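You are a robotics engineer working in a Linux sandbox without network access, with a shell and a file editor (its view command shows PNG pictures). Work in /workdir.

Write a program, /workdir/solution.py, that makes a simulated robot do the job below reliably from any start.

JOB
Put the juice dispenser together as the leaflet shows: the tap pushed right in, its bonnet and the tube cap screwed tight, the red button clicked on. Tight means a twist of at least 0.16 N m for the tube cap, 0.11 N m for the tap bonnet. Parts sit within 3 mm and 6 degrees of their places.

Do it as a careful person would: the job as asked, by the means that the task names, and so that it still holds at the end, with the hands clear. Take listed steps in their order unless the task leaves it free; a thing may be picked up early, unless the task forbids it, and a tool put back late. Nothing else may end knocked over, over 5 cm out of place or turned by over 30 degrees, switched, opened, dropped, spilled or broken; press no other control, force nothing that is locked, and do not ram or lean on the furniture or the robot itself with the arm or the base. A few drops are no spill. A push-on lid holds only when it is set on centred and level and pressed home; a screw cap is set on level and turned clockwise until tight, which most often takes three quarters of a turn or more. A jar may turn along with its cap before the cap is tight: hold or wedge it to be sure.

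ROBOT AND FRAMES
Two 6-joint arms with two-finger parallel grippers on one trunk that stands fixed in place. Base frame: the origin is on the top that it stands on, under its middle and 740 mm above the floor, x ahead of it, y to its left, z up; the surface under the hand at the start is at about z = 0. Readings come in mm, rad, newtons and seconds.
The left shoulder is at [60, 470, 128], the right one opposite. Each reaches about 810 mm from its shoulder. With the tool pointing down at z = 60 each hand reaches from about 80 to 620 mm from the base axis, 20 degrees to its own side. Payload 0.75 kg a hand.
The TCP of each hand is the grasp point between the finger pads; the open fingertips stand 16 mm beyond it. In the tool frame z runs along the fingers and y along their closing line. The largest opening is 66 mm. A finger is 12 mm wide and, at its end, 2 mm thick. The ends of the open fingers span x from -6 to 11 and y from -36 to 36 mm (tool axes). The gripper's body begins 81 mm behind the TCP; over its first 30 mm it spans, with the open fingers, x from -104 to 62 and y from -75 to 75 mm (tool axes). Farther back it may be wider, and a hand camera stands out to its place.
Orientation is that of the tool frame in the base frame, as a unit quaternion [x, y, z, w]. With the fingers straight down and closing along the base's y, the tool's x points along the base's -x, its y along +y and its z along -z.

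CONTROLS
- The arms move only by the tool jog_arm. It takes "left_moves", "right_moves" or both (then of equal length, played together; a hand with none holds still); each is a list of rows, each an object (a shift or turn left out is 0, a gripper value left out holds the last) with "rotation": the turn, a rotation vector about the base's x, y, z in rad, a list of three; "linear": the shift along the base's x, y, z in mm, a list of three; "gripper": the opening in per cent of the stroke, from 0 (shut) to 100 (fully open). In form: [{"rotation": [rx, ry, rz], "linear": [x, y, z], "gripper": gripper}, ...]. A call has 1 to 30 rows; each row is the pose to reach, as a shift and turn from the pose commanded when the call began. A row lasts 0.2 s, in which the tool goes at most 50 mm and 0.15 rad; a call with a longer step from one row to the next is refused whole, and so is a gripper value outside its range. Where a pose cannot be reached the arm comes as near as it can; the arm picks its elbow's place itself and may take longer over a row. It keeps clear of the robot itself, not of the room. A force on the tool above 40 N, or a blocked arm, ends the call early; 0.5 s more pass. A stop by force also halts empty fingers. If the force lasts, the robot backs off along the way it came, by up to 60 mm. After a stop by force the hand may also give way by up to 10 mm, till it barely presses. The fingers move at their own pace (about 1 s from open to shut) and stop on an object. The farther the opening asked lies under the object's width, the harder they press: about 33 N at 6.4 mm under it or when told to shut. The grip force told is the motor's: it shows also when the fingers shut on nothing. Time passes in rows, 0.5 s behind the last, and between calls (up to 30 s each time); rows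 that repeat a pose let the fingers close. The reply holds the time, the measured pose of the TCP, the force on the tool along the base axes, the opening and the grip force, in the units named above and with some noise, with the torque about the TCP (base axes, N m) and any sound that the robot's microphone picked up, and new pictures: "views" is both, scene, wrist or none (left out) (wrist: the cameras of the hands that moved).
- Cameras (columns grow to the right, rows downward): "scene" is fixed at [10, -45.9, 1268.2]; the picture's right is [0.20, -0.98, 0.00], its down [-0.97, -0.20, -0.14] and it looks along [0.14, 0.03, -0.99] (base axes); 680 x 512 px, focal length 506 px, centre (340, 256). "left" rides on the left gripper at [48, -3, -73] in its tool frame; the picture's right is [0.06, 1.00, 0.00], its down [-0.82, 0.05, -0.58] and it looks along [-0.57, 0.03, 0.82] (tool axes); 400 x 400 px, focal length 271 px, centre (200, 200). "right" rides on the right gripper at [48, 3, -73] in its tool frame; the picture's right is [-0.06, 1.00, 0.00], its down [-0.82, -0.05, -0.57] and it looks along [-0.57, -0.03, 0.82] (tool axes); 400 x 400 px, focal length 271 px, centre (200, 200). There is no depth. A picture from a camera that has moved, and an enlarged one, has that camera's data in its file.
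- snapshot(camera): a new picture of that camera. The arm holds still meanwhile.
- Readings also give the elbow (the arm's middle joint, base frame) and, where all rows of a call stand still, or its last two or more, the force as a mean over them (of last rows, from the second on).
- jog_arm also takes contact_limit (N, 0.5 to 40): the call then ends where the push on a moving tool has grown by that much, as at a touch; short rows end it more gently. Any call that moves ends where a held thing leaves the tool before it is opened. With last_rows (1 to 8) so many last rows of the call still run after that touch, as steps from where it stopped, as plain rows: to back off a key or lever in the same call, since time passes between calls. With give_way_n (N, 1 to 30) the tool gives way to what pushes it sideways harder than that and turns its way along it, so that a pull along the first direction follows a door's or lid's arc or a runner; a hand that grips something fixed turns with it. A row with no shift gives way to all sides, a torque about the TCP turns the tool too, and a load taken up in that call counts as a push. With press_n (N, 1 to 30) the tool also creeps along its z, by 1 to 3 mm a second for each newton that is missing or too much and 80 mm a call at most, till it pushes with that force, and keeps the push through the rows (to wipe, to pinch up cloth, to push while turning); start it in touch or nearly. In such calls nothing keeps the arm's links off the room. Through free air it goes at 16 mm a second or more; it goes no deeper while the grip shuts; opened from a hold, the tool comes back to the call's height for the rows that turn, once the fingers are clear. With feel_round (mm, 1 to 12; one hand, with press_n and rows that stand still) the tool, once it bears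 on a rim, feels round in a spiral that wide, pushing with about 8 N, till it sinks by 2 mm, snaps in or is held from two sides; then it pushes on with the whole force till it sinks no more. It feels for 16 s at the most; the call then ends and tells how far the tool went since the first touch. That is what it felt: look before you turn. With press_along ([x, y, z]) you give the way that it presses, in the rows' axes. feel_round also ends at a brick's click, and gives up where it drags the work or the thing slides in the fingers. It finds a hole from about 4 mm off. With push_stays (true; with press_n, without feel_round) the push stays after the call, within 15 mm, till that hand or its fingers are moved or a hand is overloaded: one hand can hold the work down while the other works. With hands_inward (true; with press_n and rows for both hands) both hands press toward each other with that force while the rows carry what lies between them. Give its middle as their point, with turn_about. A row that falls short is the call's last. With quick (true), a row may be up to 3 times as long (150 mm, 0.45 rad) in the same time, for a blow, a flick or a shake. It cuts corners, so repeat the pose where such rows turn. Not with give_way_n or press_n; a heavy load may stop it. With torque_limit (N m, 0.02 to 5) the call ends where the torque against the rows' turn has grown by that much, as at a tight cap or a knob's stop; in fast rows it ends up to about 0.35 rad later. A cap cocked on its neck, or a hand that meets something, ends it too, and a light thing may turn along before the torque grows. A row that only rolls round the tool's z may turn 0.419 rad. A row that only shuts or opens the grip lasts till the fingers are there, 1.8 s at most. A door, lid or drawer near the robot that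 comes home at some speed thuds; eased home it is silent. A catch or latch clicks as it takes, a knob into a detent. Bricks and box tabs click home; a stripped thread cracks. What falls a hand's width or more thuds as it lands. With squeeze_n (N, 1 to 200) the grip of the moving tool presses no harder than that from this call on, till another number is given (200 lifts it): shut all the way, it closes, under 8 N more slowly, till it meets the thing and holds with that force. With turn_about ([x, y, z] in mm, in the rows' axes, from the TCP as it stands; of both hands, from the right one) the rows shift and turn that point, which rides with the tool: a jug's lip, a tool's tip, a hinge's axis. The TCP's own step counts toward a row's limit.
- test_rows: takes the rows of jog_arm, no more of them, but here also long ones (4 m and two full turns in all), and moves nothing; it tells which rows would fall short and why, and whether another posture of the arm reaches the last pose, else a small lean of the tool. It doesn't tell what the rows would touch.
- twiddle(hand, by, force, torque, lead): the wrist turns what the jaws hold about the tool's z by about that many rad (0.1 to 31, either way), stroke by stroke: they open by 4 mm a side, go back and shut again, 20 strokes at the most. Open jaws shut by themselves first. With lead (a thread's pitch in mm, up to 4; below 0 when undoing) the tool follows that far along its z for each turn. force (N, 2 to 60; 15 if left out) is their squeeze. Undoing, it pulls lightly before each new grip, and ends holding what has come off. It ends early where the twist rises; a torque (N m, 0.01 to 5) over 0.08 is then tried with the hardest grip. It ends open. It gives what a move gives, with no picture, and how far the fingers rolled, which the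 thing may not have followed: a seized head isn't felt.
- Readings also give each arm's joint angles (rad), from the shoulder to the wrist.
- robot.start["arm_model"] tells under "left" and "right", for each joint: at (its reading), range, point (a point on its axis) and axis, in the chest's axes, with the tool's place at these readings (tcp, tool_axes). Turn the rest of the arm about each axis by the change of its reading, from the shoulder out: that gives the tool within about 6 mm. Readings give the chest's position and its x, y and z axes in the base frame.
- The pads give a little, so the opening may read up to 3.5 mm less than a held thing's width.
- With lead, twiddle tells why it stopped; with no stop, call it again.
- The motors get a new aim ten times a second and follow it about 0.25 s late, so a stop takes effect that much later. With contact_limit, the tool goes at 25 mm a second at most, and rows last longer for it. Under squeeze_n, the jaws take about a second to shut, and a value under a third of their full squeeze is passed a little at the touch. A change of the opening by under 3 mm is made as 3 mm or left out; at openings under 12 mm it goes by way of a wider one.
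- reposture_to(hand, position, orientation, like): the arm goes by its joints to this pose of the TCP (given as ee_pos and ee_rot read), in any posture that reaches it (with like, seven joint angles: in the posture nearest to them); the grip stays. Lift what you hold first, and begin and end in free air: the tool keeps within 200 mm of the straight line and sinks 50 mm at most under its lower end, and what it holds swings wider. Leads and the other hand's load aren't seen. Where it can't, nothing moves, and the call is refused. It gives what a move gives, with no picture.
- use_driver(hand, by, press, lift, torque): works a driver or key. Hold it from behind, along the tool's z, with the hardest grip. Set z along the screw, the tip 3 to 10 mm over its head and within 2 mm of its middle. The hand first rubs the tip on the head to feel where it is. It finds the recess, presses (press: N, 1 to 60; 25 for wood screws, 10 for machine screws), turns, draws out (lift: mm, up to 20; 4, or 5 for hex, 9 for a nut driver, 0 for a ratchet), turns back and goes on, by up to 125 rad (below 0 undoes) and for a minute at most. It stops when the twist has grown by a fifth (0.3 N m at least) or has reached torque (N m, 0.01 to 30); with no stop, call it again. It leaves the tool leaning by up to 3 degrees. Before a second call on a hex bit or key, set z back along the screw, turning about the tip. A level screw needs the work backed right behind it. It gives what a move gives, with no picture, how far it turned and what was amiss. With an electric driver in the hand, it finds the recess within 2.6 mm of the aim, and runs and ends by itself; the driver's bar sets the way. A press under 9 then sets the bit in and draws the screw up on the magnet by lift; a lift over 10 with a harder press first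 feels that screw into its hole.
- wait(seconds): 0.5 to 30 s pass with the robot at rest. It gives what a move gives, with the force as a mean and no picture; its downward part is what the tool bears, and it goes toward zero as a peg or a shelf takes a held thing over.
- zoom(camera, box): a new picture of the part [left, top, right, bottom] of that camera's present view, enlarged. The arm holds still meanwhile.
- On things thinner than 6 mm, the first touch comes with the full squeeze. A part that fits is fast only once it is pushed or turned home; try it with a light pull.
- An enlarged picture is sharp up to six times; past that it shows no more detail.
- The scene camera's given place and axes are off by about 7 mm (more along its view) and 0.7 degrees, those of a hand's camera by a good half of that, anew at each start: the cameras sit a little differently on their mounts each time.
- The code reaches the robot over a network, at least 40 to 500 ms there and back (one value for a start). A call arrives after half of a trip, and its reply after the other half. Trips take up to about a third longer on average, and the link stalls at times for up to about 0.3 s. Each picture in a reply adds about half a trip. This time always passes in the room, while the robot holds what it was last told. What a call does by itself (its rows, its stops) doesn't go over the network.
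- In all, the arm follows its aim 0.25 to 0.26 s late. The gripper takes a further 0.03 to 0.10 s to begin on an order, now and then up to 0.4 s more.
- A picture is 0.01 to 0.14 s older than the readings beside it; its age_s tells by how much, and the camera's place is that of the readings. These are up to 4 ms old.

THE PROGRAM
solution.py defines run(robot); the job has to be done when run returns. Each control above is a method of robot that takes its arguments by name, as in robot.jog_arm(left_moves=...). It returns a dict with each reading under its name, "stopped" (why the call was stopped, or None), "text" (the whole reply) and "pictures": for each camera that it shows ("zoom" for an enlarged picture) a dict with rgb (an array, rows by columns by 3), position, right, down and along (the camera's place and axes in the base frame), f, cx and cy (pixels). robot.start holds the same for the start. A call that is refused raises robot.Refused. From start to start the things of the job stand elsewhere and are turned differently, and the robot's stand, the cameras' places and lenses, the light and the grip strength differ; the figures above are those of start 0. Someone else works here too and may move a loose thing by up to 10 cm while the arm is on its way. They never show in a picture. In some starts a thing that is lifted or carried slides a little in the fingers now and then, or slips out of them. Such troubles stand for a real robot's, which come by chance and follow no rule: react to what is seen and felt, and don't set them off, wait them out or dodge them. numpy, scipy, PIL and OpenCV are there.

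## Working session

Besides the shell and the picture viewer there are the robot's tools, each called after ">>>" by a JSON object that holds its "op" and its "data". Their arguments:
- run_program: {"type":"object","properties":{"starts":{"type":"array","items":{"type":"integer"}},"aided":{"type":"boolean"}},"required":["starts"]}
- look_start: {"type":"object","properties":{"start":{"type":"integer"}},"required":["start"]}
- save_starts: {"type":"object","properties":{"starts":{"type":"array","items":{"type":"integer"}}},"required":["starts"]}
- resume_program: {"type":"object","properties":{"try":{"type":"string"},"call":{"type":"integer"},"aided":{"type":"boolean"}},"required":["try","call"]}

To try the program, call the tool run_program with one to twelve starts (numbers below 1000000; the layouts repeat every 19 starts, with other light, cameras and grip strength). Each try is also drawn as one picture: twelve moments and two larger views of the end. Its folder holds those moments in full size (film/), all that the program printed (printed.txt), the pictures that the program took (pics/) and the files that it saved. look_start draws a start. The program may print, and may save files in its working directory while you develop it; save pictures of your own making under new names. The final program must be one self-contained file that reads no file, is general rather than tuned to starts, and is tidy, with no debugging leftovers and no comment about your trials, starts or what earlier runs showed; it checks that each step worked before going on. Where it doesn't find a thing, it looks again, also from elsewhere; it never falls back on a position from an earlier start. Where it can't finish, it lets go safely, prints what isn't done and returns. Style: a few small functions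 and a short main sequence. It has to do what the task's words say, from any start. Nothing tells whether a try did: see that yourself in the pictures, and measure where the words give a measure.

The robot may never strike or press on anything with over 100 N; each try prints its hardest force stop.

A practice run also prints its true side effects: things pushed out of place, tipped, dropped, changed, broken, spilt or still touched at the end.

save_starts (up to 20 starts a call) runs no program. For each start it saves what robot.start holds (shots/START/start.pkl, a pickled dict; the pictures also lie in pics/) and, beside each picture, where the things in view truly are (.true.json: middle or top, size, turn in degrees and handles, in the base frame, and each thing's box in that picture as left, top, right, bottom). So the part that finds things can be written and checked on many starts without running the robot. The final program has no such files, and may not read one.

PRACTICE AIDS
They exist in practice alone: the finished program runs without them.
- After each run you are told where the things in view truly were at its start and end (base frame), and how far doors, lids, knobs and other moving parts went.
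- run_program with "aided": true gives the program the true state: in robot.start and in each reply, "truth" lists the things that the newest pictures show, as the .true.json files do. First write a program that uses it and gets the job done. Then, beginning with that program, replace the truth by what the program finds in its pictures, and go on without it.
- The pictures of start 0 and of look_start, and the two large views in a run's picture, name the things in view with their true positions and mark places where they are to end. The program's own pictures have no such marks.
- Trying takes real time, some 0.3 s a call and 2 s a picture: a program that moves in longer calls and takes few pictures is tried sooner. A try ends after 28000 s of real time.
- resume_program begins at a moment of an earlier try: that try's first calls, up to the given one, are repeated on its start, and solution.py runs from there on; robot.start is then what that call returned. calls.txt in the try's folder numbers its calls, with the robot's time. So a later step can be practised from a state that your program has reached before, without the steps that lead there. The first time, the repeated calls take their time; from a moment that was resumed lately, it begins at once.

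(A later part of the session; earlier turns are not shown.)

>>> {"op": "run_program", "data": {"starts": [324,325,326,327,328,329,330,331], "aided": true}}

```text
start 324: the program ran to its end; ended at 760 s after 287 calls; force stops 0; side effects: none; picture: runs/109_start324/film.png
truly, at the start (base frame, mm): dispenser stand middle [365.0, -35.0, 74.0], turned -77.0 degrees; drip pan middle [178.0, -92.0, 8.0], turned -72.0 degrees; drip grid middle [167.0, 119.0, 11.0], turned 57.0 degrees; cooling block middle [127.0, 285.0, 11.0], turned 170.0 degrees; juice tank middle [380.0, 291.0, 60.0], turned 95.0 degrees; tap body middle [178.0, -371.0, 12.0], turned 89.0 degrees; valve plunger middle [249.0, -340.0, 35.0], turned -90.0 degrees; ice tube middle [410.0, -194.0, 60.0], turned -65.0 degrees; tank lid middle [418.0, -360.0, 24.0], turned 101.0 degrees; tap bonnet middle [278.0, -176.0, 8.0], turned -70.0 degrees; tap button middle [98.0, -336.0, 8.0], turned -157.0 degrees; tube cap middle [340.0, -190.0, 8.0], turned -90.0 degrees; tap holder middle [270.0, -305.0, 14.0], turned -90.0 degrees; leaflet middle [624.0, -321.0, 133.0], turned -90.0 degrees
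truly, at the end (base frame, mm): dispenser stand middle [365.0, -35.0, 74.0], turned -77.0 degrees; drip pan middle [178.0, -92.0, 8.0], turned -72.0 degrees; drip grid middle [167.0, 119.0, 11.0], turned 57.0 degrees; cooling block middle [127.0, 285.0, 11.0], turned 170.0 degrees; juice tank middle [380.0, 291.0, 60.0], turned 95.0 degrees; tap body middle [178.0, -371.0, 12.0], turned 89.0 degrees; valve plunger middle [249.0, -340.0, 35.0], turned -90.0 degrees; ice tube middle [410.0, -194.0, 60.0], turned -65.0 degrees; tank lid middle [418.0, -360.0, 24.0], turned 101.0 degrees; tap bonnet middle [143.0, -264.0, 8.0], turned -142.0 degrees; tap button middle [98.0, -336.0, 8.0], turned -157.0 degrees; tube cap middle [104.0, -183.0, 8.0], turned 160.0 degrees
PLAN ['bonnet', 'cap']
bonnet: induced drop
FETCHED bonnet 1
cap: induced drop
FETCHED cap 1

start 325: the program ran to its end; ended at 1037 s after 375 calls; force stops 0; side effects: none; picture: runs/109_start325/film.png
truly, at the start (base frame, mm): dispenser stand middle [373.0, 45.0, 74.0], turned 95.0 degrees; drip pan middle [213.0, 259.0, 8.0], turned -30.0 degrees; drip grid middle [426.0, 453.0, 11.0], turned 128.0 degrees; cooling block middle [275.0, 420.0, 11.0], turned 26.0 degrees; juice tank middle [425.0, 252.0, 60.0], turned 43.0 degrees; tap body middle [75.0, -295.0, 12.0], turned -84.0 degrees; valve plunger middle [179.0, -186.0, 35.0], turned -94.0 degrees; ice tube middle [469.0, -140.0, 60.0], turned 11.0 degrees; tank lid middle [392.0, -323.0, 24.0], turned -11.0 degrees; tap bonnet middle [309.0, -100.0, 8.0], turned 16.0 degrees; tap button middle [250.0, -328.0, 8.0], turned -68.0 degrees; tube cap middle [397.0, -89.0, 8.0], turned 92.0 degrees; tap holder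 middle [202.0, -152.0, 14.0], turned -94.0 degrees; leaflet middle [619.0, -216.0, 133.0], turned -88.0 degrees
truly, at the end (base frame, mm): dispenser stand middle [373.0, 45.0, 74.0], turned 95.0 degrees; drip pan middle [213.0, 259.0, 8.0], turned -30.0 degrees; drip grid middle [426.0, 453.0, 11.0], turned 128.0 degrees; cooling block middle [275.0, 420.0, 11.0], turned 26.0 degrees; juice tank middle [425.0, 252.0, 60.0], turned 43.0 degrees; tap body middle [75.0, -295.0, 12.0], turned -84.0 degrees; valve plunger middle [179.0, -186.0, 35.0], turned -94.0 degrees; ice tube middle [297.0, -100.0, 20.0], turned -162.0 degrees; tank lid middle [392.0, -323.0, 24.0], turned -11.0 degrees; tap bonnet middle [177.0, -320.0, 8.0], turned -104.0 degrees; tap button middle [250.0, -328.0, 8.0], turned -68.0 degrees; tube cap middle [397.0, -89.0, 8.0], turned 92.0 degrees
PLAN ['bonnet', 'tube']
bonnet: induced drop
FETCHED bonnet 1
tube: induced drop
tube: no arm can move the tube as needed
tube: no arm can move the tube as needed
tube: no arm can move the tube as needed
tube: no arm can move the tube as needed
tube: x
tube: x
tube: x
Stopped: too much goes wrong with the tube. Not done: flip tube

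start 326: the program ran to its end; ended at 995 s after 378 calls; force stops 0; side effects: none; picture: runs/109_start326/film.png
truly, at the start (base frame, mm): dispenser stand middle [339.0, 7.0, 74.0], turned 96.0 degrees; drip pan middle [345.0, 457.0, 8.0], turned 34.0 degrees; drip grid middle [269.0, 258.0, 11.0], turned 147.0 degrees; cooling block middle [218.0, 457.0, 11.0], turned 135.0 degrees; juice tank middle [517.0, 222.0, 60.0], turned 47.0 degrees; tap body middle [86.0, -99.0, 12.0], turned -109.0 degrees; valve plunger middle [247.0, -249.0, 35.0], turned -85.0 degrees; ice tube middle [440.0, -158.0, 60.0], turned -175.0 degrees; tank lid middle [396.0, -374.0, 24.0], turned -4.0 degrees; tap bonnet middle [170.0, -171.0, 8.0], turned -52.0 degrees; tube cap middle [387.0, -258.0, 8.0], turned -176.0 degrees; tap holder middle [265.0, -213.0, 14.0], turned -85.0 degrees; leaflet middle [629.0, -250.0, 133.0], turned -90.0 degrees
truly, at the end (base frame, mm): dispenser stand middle [339.0, 7.0, 74.0], turned 96.0 degrees; drip pan middle [345.0, 457.0, 8.0], turned 34.0 degrees; drip grid middle [269.0, 258.0, 11.0], turned 147.0 degrees; cooling block middle [218.0, 457.0, 11.0], turned 135.0 degrees; juice tank middle [517.0, 222.0, 60.0], turned 47.0 degrees; tap body middle [86.0, -99.0, 12.0], turned -109.0 degrees; valve plunger middle [247.0, -249.0, 35.0], turned -85.0 degrees; ice tube middle [440.0, -158.0, 60.0], turned -175.0 degrees; tank lid middle [396.0, -374.0, 24.0], turned -4.0 degrees; tap bonnet middle [163.0, -223.0, 8.0], turned 166.0 degrees; tap button middle [103.0, -264.0, 8.0], turned -19.0 degrees; tube cap middle [387.0, -258.0, 8.0], turned -176.0 degrees
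PLAN ['button', 'bonnet']
button: induced drop
FETCHED button 0
bonnet: induced drop
FETCHED bonnet 0

start 327: the program ran to its end; ended at 874 s after 344 calls; force stops 0; side effects: none; picture: runs/109_start327/film.png
truly, at the start (base frame, mm): dispenser stand middle [368.0, -1.0, 74.0], turned -88.0 degrees; drip pan middle [385.0, 202.0, 8.0], turned 166.0 degrees; drip grid middle [227.0, 157.0, 11.0], turned 66.0 degrees; cooling block middle [277.0, 345.0, 11.0], turned -179.0 degrees; juice tank middle [602.0, 241.0, 60.0], turned 60.0 degrees; tap body middle [175.0, -41.0, 12.0], turned -152.0 degrees; valve plunger middle [221.0, -271.0, 35.0], turned -77.0 degrees; ice tube middle [456.0, -172.0, 60.0], turned -8.0 degrees; tank lid middle [398.0, -418.0, 24.0], turned 69.0 degrees; tap bonnet middle [331.0, -133.0, 8.0], turned 47.0 degrees; tap button middle [165.0, -341.0, 8.0], turned 96.0 degrees; tube cap middle [338.0, -248.0, 8.0], turned 111.0 degrees; tap holder middle [234.0, -232.0, 14.0], turned -77.0 degrees
truly, at the end (base frame, mm): dispenser stand middle [368.0, -1.0, 74.0], turned -88.0 degrees; drip pan middle [385.0, 202.0, 8.0], turned 166.0 degrees; drip grid middle [227.0, 157.0, 11.0], turned 66.0 degrees; cooling block middle [277.0, 345.0, 11.0], turned -179.0 degrees; juice tank middle [602.0, 241.0, 60.0], turned 60.0 degrees; tap body middle [175.0, -41.0, 12.0], turned -152.0 degrees; valve plunger middle [139.0, -259.0, 6.0], turned 158.0 degrees; ice tube middle [456.0, -172.0, 60.0], turned -8.0 degrees; tank lid middle [398.0, -418.0, 24.0], turned 69.0 degrees; tap bonnet middle [331.0, -133.0, 8.0], turned 47.0 degrees; tap button middle [165.0, -341.0, 8.0], turned 96.0 degrees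; tube cap middle [139.0, 263.0, 8.0], turned 34.0 degrees
PLAN ['plunger', 'cap']
plunger: induced drop
FETCHED plunger 90
cap: induced drop
FETCHED cap 0

start 328: the program ran to its end; ended at 795 s after 312 calls; force stops 0; side effects: none; picture: runs/109_start328/film.png
truly, at the start (base frame, mm): dispenser stand middle [384.0, 0.0, 74.0], turned -87.0 degrees; drip pan middle [146.0, 101.0, 8.0], turned 57.0 degrees; drip grid middle [179.0, 314.0, 11.0], turned 144.0 degrees; cooling block middle [450.0, 429.0, 11.0], turned 3.0 degrees; juice tank middle [413.0, 243.0, 60.0], turned 47.0 degrees; tap body middle [277.0, -440.0, 12.0], turned -134.0 degrees; valve plunger middle [270.0, -291.0, 35.0], turned -79.0 degrees; ice tube middle [423.0, -146.0, 60.0], turned -16.0 degrees; tank lid middle [433.0, -276.0, 24.0], turned -87.0 degrees; tap bonnet middle [211.0, -121.0, 8.0], turned -15.0 degrees; tap button middle [86.0, -204.0, 8.0], turned 114.0 degrees; tube cap middle [327.0, -131.0, 8.0], turned -19.0 degrees; tap holder middle [284.0, -252.0, 14.0], turned -79.0 degrees; leaflet middle [619.0, -336.0, 133.0], turned -89.0 degrees
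truly, at the end (base frame, mm): dispenser stand middle [384.0, 0.0, 74.0], turned -87.0 degrees; drip pan middle [146.0, 101.0, 8.0], turned 57.0 degrees; drip grid middle [179.0, 314.0, 11.0], turned 144.0 degrees; cooling block middle [450.0, 429.0, 11.0], turned 3.0 degrees; juice tank middle [413.0, 243.0, 60.0], turned 47.0 degrees; tap body middle [277.0, -440.0, 12.0], turned -134.0 degrees; valve plunger middle [143.0, -300.0, 6.0], turned 160.0 degrees; ice tube middle [423.0, -146.0, 60.0], turned -16.0 degrees; tank lid middle [433.0, -276.0, 24.0], turned -87.0 degrees; tap bonnet middle [211.0, -121.0, 8.0], turned -15.0 degrees; tap button middle [86.0, -204.0, 8.0], turned 114.0 degrees; tube cap middle [163.0, -199.0, 8.0], turned -138.0 degrees
PLAN ['cap', 'plunger']
cap: induced drop
FETCHED cap 1
plunger: induced drop
FETCHED plunger 91

start 329: the program ran to its end; ended at 965 s after 348 calls; force stops 0; side effects: none; picture: runs/109_start329/film.png
truly, at the start (base frame, mm): dispenser stand middle [375.0, -3.0, 74.0], turned -79.0 degrees; drip pan middle [200.0, 200.0, 8.0], turned -69.0 degrees; drip grid middle [447.0, 391.0, 11.0], turned 180.0 degrees; cooling block middle [233.0, 351.0, 11.0], turned -156.0 degrees; juice tank middle [532.0, 216.0, 60.0], turned 139.0 degrees; tap body middle [282.0, -165.0, 12.0], turned -162.0 degrees; valve plunger middle [192.0, -297.0, 35.0], turned -91.0 degrees; ice tube middle [429.0, -166.0, 60.0], turned -76.0 degrees; tank lid middle [370.0, -319.0, 24.0], turned 90.0 degrees; tap bonnet middle [198.0, -127.0, 8.0], turned 69.0 degrees; tap button middle [173.0, -385.0, 8.0], turned 147.0 degrees; tube cap middle [354.0, -155.0, 8.0], turned -79.0 degrees; tap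 holder middle [213.0, -262.0, 14.0], turned -91.0 degrees; leaflet middle [627.0, -265.0, 133.0], turned -91.0 degrees
truly, at the end (base frame, mm): 
PLAN ['button', 'tube']
button: induced drop
button: the button is not where it was
FETCHED button 1
tube: induced drop
FETCHED tube 179

start 330: the program ran to its end; ended at 1010 s after 351 calls; force stops 0; side effects: none; picture: runs/109_start330/film.png
truly, at the start (base frame, mm): dispenser stand middle [285.0, -23.0, 74.0], turned 87.0 degrees; drip pan middle [302.0, 156.0, 8.0], turned -53.0 degrees; drip grid middle [153.0, 356.0, 11.0], turned -97.0 degrees; cooling block middle [79.0, 166.0, 11.0], turned -172.0 degrees; juice tank middle [363.0, 329.0, 60.0], turned -54.0 degrees; tap body middle [44.0, -154.0, 12.0], turned 56.0 degrees; valve plunger middle [205.0, -348.0, 35.0], turned -93.0 degrees; ice tube middle [483.0, -41.0, 60.0], turned 28.0 degrees; tank lid middle [367.0, -323.0, 24.0], turned 78.0 degrees; tap bonnet middle [167.0, -177.0, 8.0], turned -76.0 degrees; tap button middle [244.0, -478.0, 8.0], turned 111.0 degrees; tube cap middle [359.0, -176.0, 8.0], turned -59.0 degrees; leaflet middle [575.0, -320.0, 133.0], turned -92.0 degrees; tap holder middle [227.0, -314.0, 14.0], turned -93.0 degrees
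truly, at the end (base frame, mm): 
PLAN ['tube', 'bonnet']
tube: induced drop
tube: the tube is not where it was
FETCHED tube 100
bonnet: induced drop
FETCHED bonnet 0

start 331: the program ran to its end; ended at 646 s after 242 calls; force stops 0; side effects: none; picture: runs/109_start331/film.png
truly, at the start (base frame, mm): dispenser stand middle [387.0, -1.0, 74.0], turned -92.0 degrees; drip pan middle [230.0, 147.0, 8.0], turned -90.0 degrees; drip grid middle [375.0, 187.0, 11.0], turned 0.0 degrees; cooling block middle [255.0, 479.0, 11.0], turned 39.0 degrees; juice tank middle [524.0, 222.0, 60.0], turned 177.0 degrees; tap body middle [57.0, -245.0, 12.0], turned -13.0 degrees; valve plunger middle [254.0, -345.0, 35.0], turned -86.0 degrees; ice tube middle [440.0, -129.0, 60.0], turned -34.0 degrees; tank lid middle [420.0, -281.0, 24.0], turned -79.0 degrees; tap bonnet middle [81.0, -106.0, 8.0], turned 111.0 degrees; tap button middle [184.0, -347.0, 8.0], turned -151.0 degrees; tube cap middle [260.0, -176.0, 8.0], turned 144.0 degrees; tap holder middle [272.0, -309.0, 14.0], turned -86.0 degrees; leaflet middle [627.0, -260.0, 133.0], turned -90.0 degrees
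truly, at the end (base frame, mm): dispenser stand middle [387.0, -1.0, 74.0], turned -92.0 degrees; drip pan middle [230.0, 147.0, 8.0], turned -90.0 degrees; drip grid middle [375.0, 187.0, 11.0], turned 0.0 degrees; cooling block middle [255.0, 479.0, 11.0], turned 39.0 degrees; juice tank middle [524.0, 222.0, 60.0], turned 177.0 degrees; tap body middle [57.0, -245.0, 12.0], turned -13.0 degrees; valve plunger middle [254.0, -345.0, 35.0], turned -86.0 degrees; ice tube middle [440.0, -129.0, 60.0], turned -34.0 degrees; tank lid middle [420.0, -281.0, 24.0], turned -79.0 degrees; tap bonnet middle [81.0, -106.0, 8.0], turned 111.0 degrees; tap button middle [199.0, -221.0, 8.0], turned -76.0 degrees; tube cap middle [159.0, -280.0, 8.0], turned 66.0 degrees
PLAN ['cap', 'button']
cap: induced drop
FETCHED cap 1
button: induced drop
FETCHED button 1
```

```bash
cd /workdir/dev; for s in 325 329 330; do echo "### $s"; ./lg 109_start$s "DROPPING tube" "DROPPING b|^END " | grep -v "> recover\|stand score\|tank score\|confirm t\|STEP\|CHECKP\|PEEK\|confirm True\|> fetch\|> release\|^ \[" | sed 's/in seat.*//; s/ vs truth.*//' | cut -c1-120 | head -28; done
```

```text
### 325
DROPPING tube
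 TRUTH tube [297.0, -100.0, 20.0] yaw -162.0 tilt 90 [-8.0, 48.0] 
-> find tube #271 t704
--> search #281 t735
 search tube [318.6 -158.2 20. ] yaw 109 err [21.6 -58.2 60. ]
--> look_closely tube #281 t735
 ENDS [-3.2 9.5 0. ]
 TRUTH tube [297.0, -100.0, 20.0] yaw -162.0 tilt 90 [-8.0, 48.0] 
--< look_closely True
-> move tube #282 t741
XXXX move raised: no arm can move the tube as needed ['move']
 fit 59 rest ok r tube score 0.54 n 260 sur 1.4 moved [-2.1 3.7 1.6 2.2 1.3 0. ]
 fit 60 rest ok r tube score 0.59 n 248 sur 3.0 moved [-0. -1.5 -0.3 -1.2 -0.7 0. ]
 fit 61 rest ok r tube score 0.84 n 213 sur 2.9 moved [2.5 -1.2 1. -0.2 -0.5 -0.1]
-> move tube #311 t832
XXXX move raised: no arm can move the tube as needed ['move']
 fit 67 rest ok r tube score 0.59 n 281 sur 0.4 moved [0.6 -0.6 -0.6 -0.6 -0.3 -0. ]
 fit 68 rest ok r tube score 0.65 n 242 sur 0.8 moved [-0.6 0.5 0.7 0.1 0.1 0. ]
 fit 69 rest ok r tube score 0.83 n 168 sur 1.0 moved [0.4 -0.4 0.9 0.1 -0. -0. ]
-> move tube #341 t931
XXXX move raised: no arm can move the tube as needed ['move']
 fit 75 rest ok r tube score 0.59 n 272 sur 0.2 moved [-0.1 0. -0.7 -0.1 -0. 0. ]
 fit 76 rest ok r tube score 0.79 n 290 sur 1.2 moved [-0. -0.8 0.8 0.2 -0.1 0. ]
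 fit 77 rest ok r tube score 0.71 n 244 sur 0.8 moved [0. 0.1 0.8 0.1 0.1 -0. ]
-> move tube #371 t1022
XXXX move raised: no arm can move the tube as needed ['move']
XXXX recover raised: x ['recover']
XXXX recover raised: x ['recover']
### 329
DROPPING tube
 TRUTH tube [232.0, -100.0, 26.0] yaw -107.0 tilt 83 [-7.0, 60.0] 
-> find tube #280 t808
--> search #292 t849
 search tube [296.8 -104.4 19.9] yaw -1 err [64.8 -4.4 53.9]
--> look_closely tube #292 t849
 ENDS [-10. 0.7 -0. ]
 TRUTH tube [232.0, -100.0, 26.0] yaw -107.0 tilt 83 [-7.0, 60.0] 
--< look_closely True
-> move tube #293 t856
--> pick left tube #293 t856
 fit 60 rest ok l tube score 0.39 n 135 sur 1.1 moved [-2.4 -2. -5.5 -0.6 0.9 0. ]
 fit 61 rest ok l tube score 0.41 n 156 sur 0.9 moved [0.2 -0.1 5.3 -0.1 0.2 0. ]
 fit 62 held ok l tube score 0.39 n 139 sur 3.1 moved [1. 2.6 -0.7 0.5 0.3 0.1]
--> put_down left #307 t891
 fit 63 held ok l tube score 0.40 n 142 sur 0.4 moved [0.1 0.1 -0.3 0.2 0.1 0. ]
 fit 64 rest ok l tube score 0.52 n 119 sur 2.0 moved [6.8 -9.6 -0.2 -0. 0.2 0. ]
 TRUTH tube [128.0, -30.0, 60.0] yaw -2.0 tilt 180 [0.0, 120.0] 
-> pick right tube #323 t921
 fit 65 rest ok r tube score 0.36 n 93 sur 0.6 moved [2.8 -2. 0. 0. 0. -0. ]
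 fit 66 rest ok r tube score 0.35 n 105 sur 0.1 moved [0.2 -0.2 -0. -0. 0. 0. ]
 fit 67 held ok r tube score 0.38 n 118 sur 0.5 moved [-0.4 2.1 -3.4 0.8 0. 0.1]
 TRUTH tube [127.0, -32.0, 99.0] yaw -2.0 tilt 179 [39.0, 159.0] 
> lay_by right #333 t936
-> put_down right #333 t936
 fit 68 held ok r tube score 0.37 n 118 sur 0.4 moved [-0.2 0.1 0. 0. -0. 0. ]
 fit 69 rest ok r tube score 0.36 n 96 sur 0.3 moved [0.2 -1.6 0.1 0. 0. -0. ]
 TRUTH tube [112.0, -297.0, 60.0] yaw 117.0 tilt 180 [0.0, 120.0] 
### 330
DROPPING tube
 TRUTH tube [425.0, -171.0, 30.0] yaw 88.0 tilt 100 [-8.0, 68.0] 
-> find tube #136 t456
--> search #147 t492
 search tube [487.4 -153.8 20. ] yaw -169 err [62.4 17.2 50. ]
--> look_closely tube #147 t492
 ENDS [-9.8 -2.1 0. ]
 TRUTH tube [425.0, -171.0, 30.0] yaw 88.0 tilt 100 [-8.0, 68.0] 
--< look_closely True
-> pick right tube #148 t496
 fit 20 rest FAIL r tube score 0.27 n 133 sur 0.8 moved [-1.6 -0.4 2.6 -0.2 3.4 -0. ]
XXXX pick raised: the tube is not where it was ['pick', 'seize', 'spot']
 fit 26 rest ok r tube score 0.66 n 237 sur 2.9 moved [-0.6 -0. 2.3 9.5 1.2 0. ]
 fit 27 rest ok r tube score 0.71 n 198 sur 1.1 moved [0. 0.2 -0.3 0.3 -0.3 -0. ]
 fit 28 rest ok r tube score 0.49 n 237 sur 1.7 moved [-0. -0.4 -0.2 0.5 0.3 0. ]
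-> pick right tube #184 t604
 fit 29 rest ok r tube score 0.56 n 161 sur 0.9 moved [-0.2 -0.1 -0.1 -0.3 -0. -0. ]
 fit 30 rest ok r tube score 0.56 n 164 sur 0.2 moved [-0.3 -0.1 0. -0.1 0. -0. ]
 fit 31 held ok r tube score 0.57 n 155 sur 1.5 moved [-1.2 -1.8 -0.7 -0.5 0.6 -0.4]
 TRUTH tube [424.0, -172.0, 68.0] yaw 87.0 tilt 100 [30.0, 106.0] 
> lay_by right #196 t622
-> put_down right #196 t622
 fit 32 held ok r tube score 0.61 n 155 sur 0.4 moved [-0.3 0.1 -0. 0.2 0.2 -0.1]
 fit 33 rest ok r tube score 0.45 n 100 sur 0.6 moved [-0.5 2.4 0.3 0.1 -0. 0. ]
 TRUTH tube [480.0, -3.0, 60.0] yaw -101.0 tilt 180 [0.0, 120.0] 
-> pick right bonnet #210 t648
 fit 34 rest ok r bonnet score 0.62 n 80 sur 0.3 moved [-0. 1. -0.1 -0. -0. 0. ]
 fit 35 rest ok r bonnet score 0.59 n 96 sur 0.2 moved [0.1 0.1 -0.2 0. -0. 0. ]
```

```bash
cd /workdir; ls; wc -l src/*.py; grep -n "def look_closely" -A45 src/e_looking.py
```

```text
dev
pics
runs
shots
solution.py
src
src_106
src_old
start0
tool_a.py
tool_layouts.py
   264 src/a_geometry.py
   133 src/b_parts.py
   339 src/c_vision.py
   422 src/d_robot.py
   274 src/e_looking.py
   198 src/f_handling.py
   529 src/g_steps.py
    94 src/h_main.py
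  2253 total
183:def look_closely(cell, thing):
184-    """Looks from close by which way up a round part lies, and tells whether it is really there."""
185-    arm, middle, count = nearest_arm(cell, thing), middle_of(thing, thing.pose), len(cell.survey.sightings)
186-    views = list(views_of(cell, arm, middle, (190, 250), 3, zoom=1 if thing.name == 'tube' else 2))
187-    cell.travel(arm, REST)
188-    if not views or not search(cell, views, [thing], 0.15) and all(cell.sight(view, thing) for view in views):
189-        return True
190-    thing.ruled_out.append(middle)
191-    del cell.survey.sightings[count:]
192-    return False
193-
194-
195-def find(cell, thing):
196-    """Looks for a thing that is not where it was, first around there and then all over the table."""
197-    if thing.name == 'plunger':
198-        find(cell, cell.things['holder'])
199-        expect_in_holder(cell, thing)
200-        if inspect(cell, nearest_arm(cell, thing), [thing]):
201-            return
202-    thing.base, thing.ruled_out, views, before, middle = None, [], [], thing.pose, SURFACE[thing.name].mean(0) * UP
203-    nearby = [] if before is None else [before[:3, 3] * (1, 1, 0) + middle]
204-    for points, count, least in (nearby, 4, 0.6), (None, 0, 0.5), (SPOTS + middle, 2, 0.3):
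205-        views += views_around(cell, points, count) if count else station_views(cell)
206-        for view in views if thing.name == 'tank' else []:
207-            mask_backdrop(cell, view)
208-        for _ in range(3):
209-            if search(cell, views, [thing], 0.7 * least if thing.name in FLIPS else least):
210-                break
211-            if thing.name not in FLIPS or look_closely(cell, thing):
212-                thing.pose, pose = before, thing.pose
213-                return cell.put(thing, pose)
214-        thing.pose = before
215-    raise Trouble(f'the {thing.name} is nowhere to be seen')
216-
217-
218-def aloft(thing):
219-    """Whether a loose thing lies on another one."""
220-    return underside(thing, thing.pose) > 5 and not thing.base
221-
222-
223-def confirm(cell, thing, tumbled):
224-    """Measures a thing that may have shifted and tilted, the more so if it has tumbled; tells whether it showed."""
225-    cell.expect(thing, thing.pose, spread(7, 5, 0.16, 0.12) if tumbled else spread(4, 3, 0.06, 0.08))
226-    seen = inspect(cell, nearest_arm(cell, thing), [thing])
227-    rest = max(LOOKS[thing.name][0], key=lambda rest: rest[Z, :3] @ thing.pose[Z, :3])
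228-    ground = thing.pose @ inv(rest)
```

```bash
cd /workdir; cat src/e_looking.py
```

```text
# ---------------------------------------------------------------- finding things

REST = np.array([0, -0.2, 0.9, 0, 1.9, 0])
# Postures from which a hand overlooks its half of the table.
STATIONS = np.array([(waist, -0.45, 1.49, 0, 2.08, 0) for waist in (0.15, 0.8, 1.45)]
                    + [(waist, 0.21, 0.98, 0, 1.95, 0) for waist in (1.15, 0.75, 0.35)])
SPOTS = table_grid([(150, -300), (500, 301)], 300).reshape(-1, 3)
HAND_CAMERA = np.array([48, 0, -73.0])
# The parts that their own hand sees badly, with the point on them that the other hand looks at.
WATCHED = {'tank': 70 * UP, 'tap': np.array([0, 53, 7])}
FREE_SIGHT = np.array([-np.sin(0.36), 0, np.cos(0.36)])


def station_views(cell):
    views = []
    for arm in cell.arms:
        for q in STATIONS:
            if cell.clearance(arm, q, FULL_GAP) > 25:
                cell.travel(arm, q, FULL_GAP)
                views.append(cell.hand_view(arm))
        cell.travel(arm, REST)
    return views


def viewpoints(cell, arm, point, distances, count, room):
    """Free postures, as unlike each other as may be, in which the hand's camera sees the point ahead of the fingers."""
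    spin, lean, roll = cell.random.uniform((-PI, 0, -PI), (PI, 1.2, PI), (4000, 3)).T
    poses = turn(Z, spin) @ turn(Y, lean) @ turn(Z, roll) @ turn(Y, PI)
    sight = HAND_CAMERA + cell.random.uniform(*distances, (len(poses), 1)) * FREE_SIGHT
    poses[:, :3, 3] = point - np.einsum('nij,nj->ni', poses[:, :3, :3], sight)
    q, eyes = joints_for(arm.side, poses), (poses @ shift(*HAND_CAMERA))[:, :3, 3]
    ok = (poses[:, Z, :3] @ FREE_SIGHT < (-0.55 if arm.other.held else -0.7)) & (slack(q) > 0.05) & (np.abs(q[:, 3]) < 1.3)
    for thing in cell.known(but=[cell.things['clutter']]):
        if distance(thing.model, thing.pose, point) > 8:
            ok &= ~hidden(thing.model, apply(inv(thing.pose), point), apply(inv(thing.pose), eyes))
    for centre, radius in zip(*arm.other.spheres(arm.other.joints, arm.other.gap)):
        share = np.clip((eyes - point) @ (centre - point) / norm(eyes - point, axis=1) ** 2, 0, 1)
        ok &= norm(point + share[:, None] * (eyes - point) - centre, axis=1) > radius + 30 * share
    if ok.any():
        ok[ok] = cell.clearance(arm, q[ok], FULL_GAP) > room
    q, traits = q[ok], np.c_[q * (2, 2, 2, 1.5, 1.5, 0.6), eyes * 4 / distances[0]][ok]
    chosen = list(norm(q - arm.joints, axis=1).argsort()[:1])
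    while 0 < len(chosen) < min(count, len(q)):
        chosen.append(norm(traits[:, None] - traits[chosen], axis=2).min(1).argmax())
    return list(q[chosen])


def views_of(cell, arm, point, distances, count, room=25, zoom=1):
    """Takes pictures of a point from several sides, one after the other."""
    postures = viewpoints(cell, arm, point, distances, count, room)
    while postures:
        cell.travel(arm, postures.pop(int(norm(np.array(postures) - arm.joints, axis=1).argmin())), FULL_GAP)
        yield cell.hand_view(arm, point, zoom)


def views_around(cell, points, count):
    """Pictures of each of these points, taken by the arm on its side."""
    views = []
    for point in points:
        arm = cell.left if point[Y] > 0 else cell.right
        views += views_of(cell, arm, point, (300, 400), count)
        cell.travel(arm, REST)
    return views


def inspect(cell, arm, things):
    """Measures things from three sides around the last of them; tells whether that one showed."""
    small, seen = EXTENT[things[-1].name] < 60, 0
    points = apply(things[-1].pose, SURFACE[things[-1].name])
    top = np.r_[points.mean(0)[:2], points[:, Z].max() + 1]
    if things[-1] is arm.other.held:
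        top = apply(things[-1].pose, WATCHED[things[-1].name])
    for view in views_of(cell, arm, top, (190, 310 if arm.other.held else 250), 3, zoom=2 if small and np.ptp(points[:, Z]) < 60 else 1):
        seen += [cell.sight(view, thing) for thing in things][-1]
    for thing in things:
        cell.put(thing, cell.survey.places[thing.place])
    return seen >= 2


def nearest_arm(cell, thing):
    return min(cell.arms, key=lambda arm: norm(thing.pose[:3, 3] - SHOULDER[arm.side]))


def overlaps(cell, thing, pose):
    """Whether a thing at this pose would stand inside another one."""
    points = apply(pose, SURFACE[thing.name])
    return any(np.mean(distance(other.model, other.pose, points) < 1) > 0.15
               for other in cell.known(but=[thing, cell.things['clutter']]) if not other.base)


def middle_of(thing, pose):
    points = apply(pose, BULK[thing.name])
    return (points.min(0) + points.max(0)) / 2


def underside(thing, pose):
    return apply(pose, BULK[thing.name])[:, Z].min()


def touches(cell, thing, points):
    """Whether any of these points of a thing would lie on or in another thing."""
    return any(distance(other.model, other.pose, points).min() < 1 for other in cell.known(but=[thing, cell.things['clutter']]))


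def perched(cell, thing, pose, eye):
    """A pose on the table, raised toward the eye if something low stands there on which the thing may have fallen."""
    points, way = apply(pose, BULK[thing.name]), (eye - pose[:3, 3]) / eye[Z]
    if thing.disturbed and points[:, Z].max() < 35 and touches(cell, thing, points.mean(0) * (1, 1, 0)):
        return next((shift(*h * way) @ pose for h in range(40) if not touches(cell, thing, points + h * way)), pose)
    return pose


def support(cell, views, thing, pose):
    """How strongly the views agree that the thing is at this pose, and the sightings that speak for it."""
    merits, sightings = [], []
    for view in views:
        if cell.in_view(view, thing, pose) > 0.5:
            guess, doubt = cell.survey.preview(view.stance, pose)
            fit = cell.match(view, thing, guess, doubt + on_table(pose, 2, 0.05))
            merits.append(min(fit.score / CLARITY.get(thing.name, 1), 1) * (0.3 + tint(view, thing, fit.pose)))
            if merits[-1] > 0.3:
                sightings.append((view.stance, fit))
    weights = 0.7 ** np.arange(len(merits))
    return np.dot(sorted(merits, reverse=True), weights) / (0.4 + weights.sum()), sightings


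def attitudes(thing):
    """The poses in which a thing may rest, sorted by which side is down; one that has been disturbed may have fallen over."""
    poses = LOOKS[thing.name][0]
    groups = np.split(poses, np.flatnonzero(np.abs(np.diff(poses[:, Z, 3])) > 1) + 1)
    return groups if thing.disturbed else groups[:1]


def shortlist(cell, thing, hints):
    """The best of the hinted poses that are free and differ, and those that look like them."""
    poses = []
    for _, pose in sorted(hints, key=lambda hint: -hint[0]):
        if len(poses) < 6 and all(np.dot(apart(pose, other), (1, 40)) > 14 for other in poses):
            if not overlaps(cell, thing, pose) and all(norm(middle_of(thing, pose) - p) > 35 for p in thing.ruled_out):
                poses.append(pose)
    moves = [FLIPS[thing.name]] if thing.name in FLIPS and thing.disturbed else LOOKALIKES.get(thing.name, [])
    return poses + [pose @ move for pose in poses[:2] for move in moves]


def search(cell, views, things, least=0.3):
    """Looks for things anywhere on the table; returns those that it does not find."""
    hints = {thing: [[] for _ in attitudes(thing)] for thing in things}
    views = [view for view in views if len(table_in(view, cell.survey.camera(view.stance)[0])) > 10]
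    for view in views:
        overhead = Overhead(view, cell.survey.camera(view.stance)[0])
        for thing in things:
            for group, poses in zip(hints[thing], attitudes(thing)):
                group += [(score, perched(cell, thing, pose, overhead.camera[:3, 3]))
                          for score, pose in overhead.candidates(thing, poses)]
    for thing in things:
        thing.pose = None
        poses = [pose for group in hints[thing] for pose in shortlist(cell, thing, group)]
        merit, sightings, pose = max(((*support(cell, views, thing, pose), pose) for pose in poses),
                                     key=lambda found: found[0], default=(0, [], None))
        if merit > least:
            cell.expect(thing, pose, on_table(pose, 30, 0.2))
            cell.survey.sightings += [(stance, thing.place, fit) for stance, fit in sightings]
            cell.survey.solve()
            thing.pose = cell.survey.places[thing.place]
    return [thing for thing in things if thing.pose is None]


def expect_in_holder(cell, plunger):
    plunger.base = cell.things['holder']
    cell.expect(plunger, plunger.base.pose @ shift(35, -21, 10), spread(3, 0.5, 0.02, 0.01))


def mask_backdrop(cell, view):
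    """Masks the stand and the leaflet, whose many edges could pass for those of the clear tank."""
    into = inv(cell.survey.camera(view.stance)[0])
    for thing in cell.known():
        if thing.name in ('stand', 'leaflet'):
            view.cover(np.vstack([apply(into @ thing.pose @ s.place, s.edges(UP, 30)[0]) for s in thing.model if s.solid]))


def look_closely(cell, thing):
    """Looks from close by which way up a round part lies, and tells whether it is really there."""
    arm, middle, count = nearest_arm(cell, thing), middle_of(thing, thing.pose), len(cell.survey.sightings)
    views = list(views_of(cell, arm, middle, (190, 250), 3, zoom=1 if thing.name == 'tube' else 2))
    cell.travel(arm, REST)
    if not views or not search(cell, views, [thing], 0.15) and all(cell.sight(view, thing) for view in views):
        return True
    thing.ruled_out.append(middle)
    del cell.survey.sightings[count:]
    return False


def find(cell, thing):
    """Looks for a thing that is not where it was, first around there and then all over the table."""
    if thing.name == 'plunger':
        find(cell, cell.things['holder'])
        expect_in_holder(cell, thing)
        if inspect(cell, nearest_arm(cell, thing), [thing]):
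            return
    thing.base, thing.ruled_out, views, before, middle = None, [], [], thing.pose, SURFACE[thing.name].mean(0) * UP
    nearby = [] if before is None else [before[:3, 3] * (1, 1, 0) + middle]
    for points, count, least in (nearby, 4, 0.6), (None, 0, 0.5), (SPOTS + middle, 2, 0.3):
        views += views_around(cell, points, count) if count else station_views(cell)
        for view in views if thing.name == 'tank' else []:
            mask_backdrop(cell, view)
        for _ in range(3):
            if search(cell, views, [thing], 0.7 * least if thing.name in FLIPS else least):
                break
            if thing.name not in FLIPS or look_closely(cell, thing):
                thing.pose, pose = before, thing.pose
                return cell.put(thing, pose)
        thing.pose = before
    raise Trouble(f'the {thing.name} is nowhere to be seen')


def aloft(thing):
    """Whether a loose thing lies on another one."""
    return underside(thing, thing.pose) > 5 and not thing.base


def confirm(cell, thing, tumbled):
    """Measures a thing that may have shifted and tilted, the more so if it has tumbled; tells whether it showed."""
    cell.expect(thing, thing.pose, spread(7, 5, 0.16, 0.12) if tumbled else spread(4, 3, 0.06, 0.08))
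    seen = inspect(cell, nearest_arm(cell, thing), [thing])
    rest = max(LOOKS[thing.name][0], key=lambda rest: rest[Z, :3] @ thing.pose[Z, :3])
    ground = thing.pose @ inv(rest)
    if ground[Z, 3] < 3.5 and ground[Z, Z] > 0.998:
        cell.put(thing, shift(*ground[:2, 3]) @ turn(Z, heading(ground)) @ rest)
    return seen


def locate(cell, thing):
    """Measures a thing anew, and looks for it if it is gone or keeps being missed."""
    if thing.misses > 1 or not confirm(cell, thing, thing.misses and aloft(thing)):
        thing.disturbed, thing.misses = True, 0
        find(cell, thing)
        if aloft(thing):
            confirm(cell, thing, True)


def calibrate(cell, arm):
    """Measures the stand from very different postures; tells whether it stayed in its place."""
    stand = cell.things['stand']
    views = views_of(cell, arm, apply(stand.pose, np.array([0, -20, 100])), (260, 380), 6, 39)
    seen = [cell.sight(view, stand) for view in views]
    cell.travel(arm, REST)
    return sum(seen) >= 4 and any(seen[-2:])


def look_around(cell):
    """Finds the stand and the parts, and calibrates both arms."""
    things = cell.things
    for arm in cell.arms:
        arm.follow([np.r_[arm.joints[0], REST[1:]], REST], gap=FULL_GAP)
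    views = station_views(cell)
    for name in 'stand', 'leaflet':
        search(cell, views, [things[name]])
    for _ in range(3):
        if things['stand'].pose is not None and all(calibrate(cell, arm) for arm in cell.arms):
            break
        find(cell, things['stand'])
    else:
        raise Trouble('the stand does not show clearly')
    missing = search(cell, views, [things[name] for name in list(LOOKS)[2:-1]])
    for point in SPOTS:
        if missing:
            views += views_around(cell, [point], 2)
            missing = search(cell, views, missing)
    if missing:
        raise Trouble('not found: ' + ', '.join(thing.name for thing in missing))
    things['clutter'].pose = None
    expect_in_holder(cell, things['plunger'])
```

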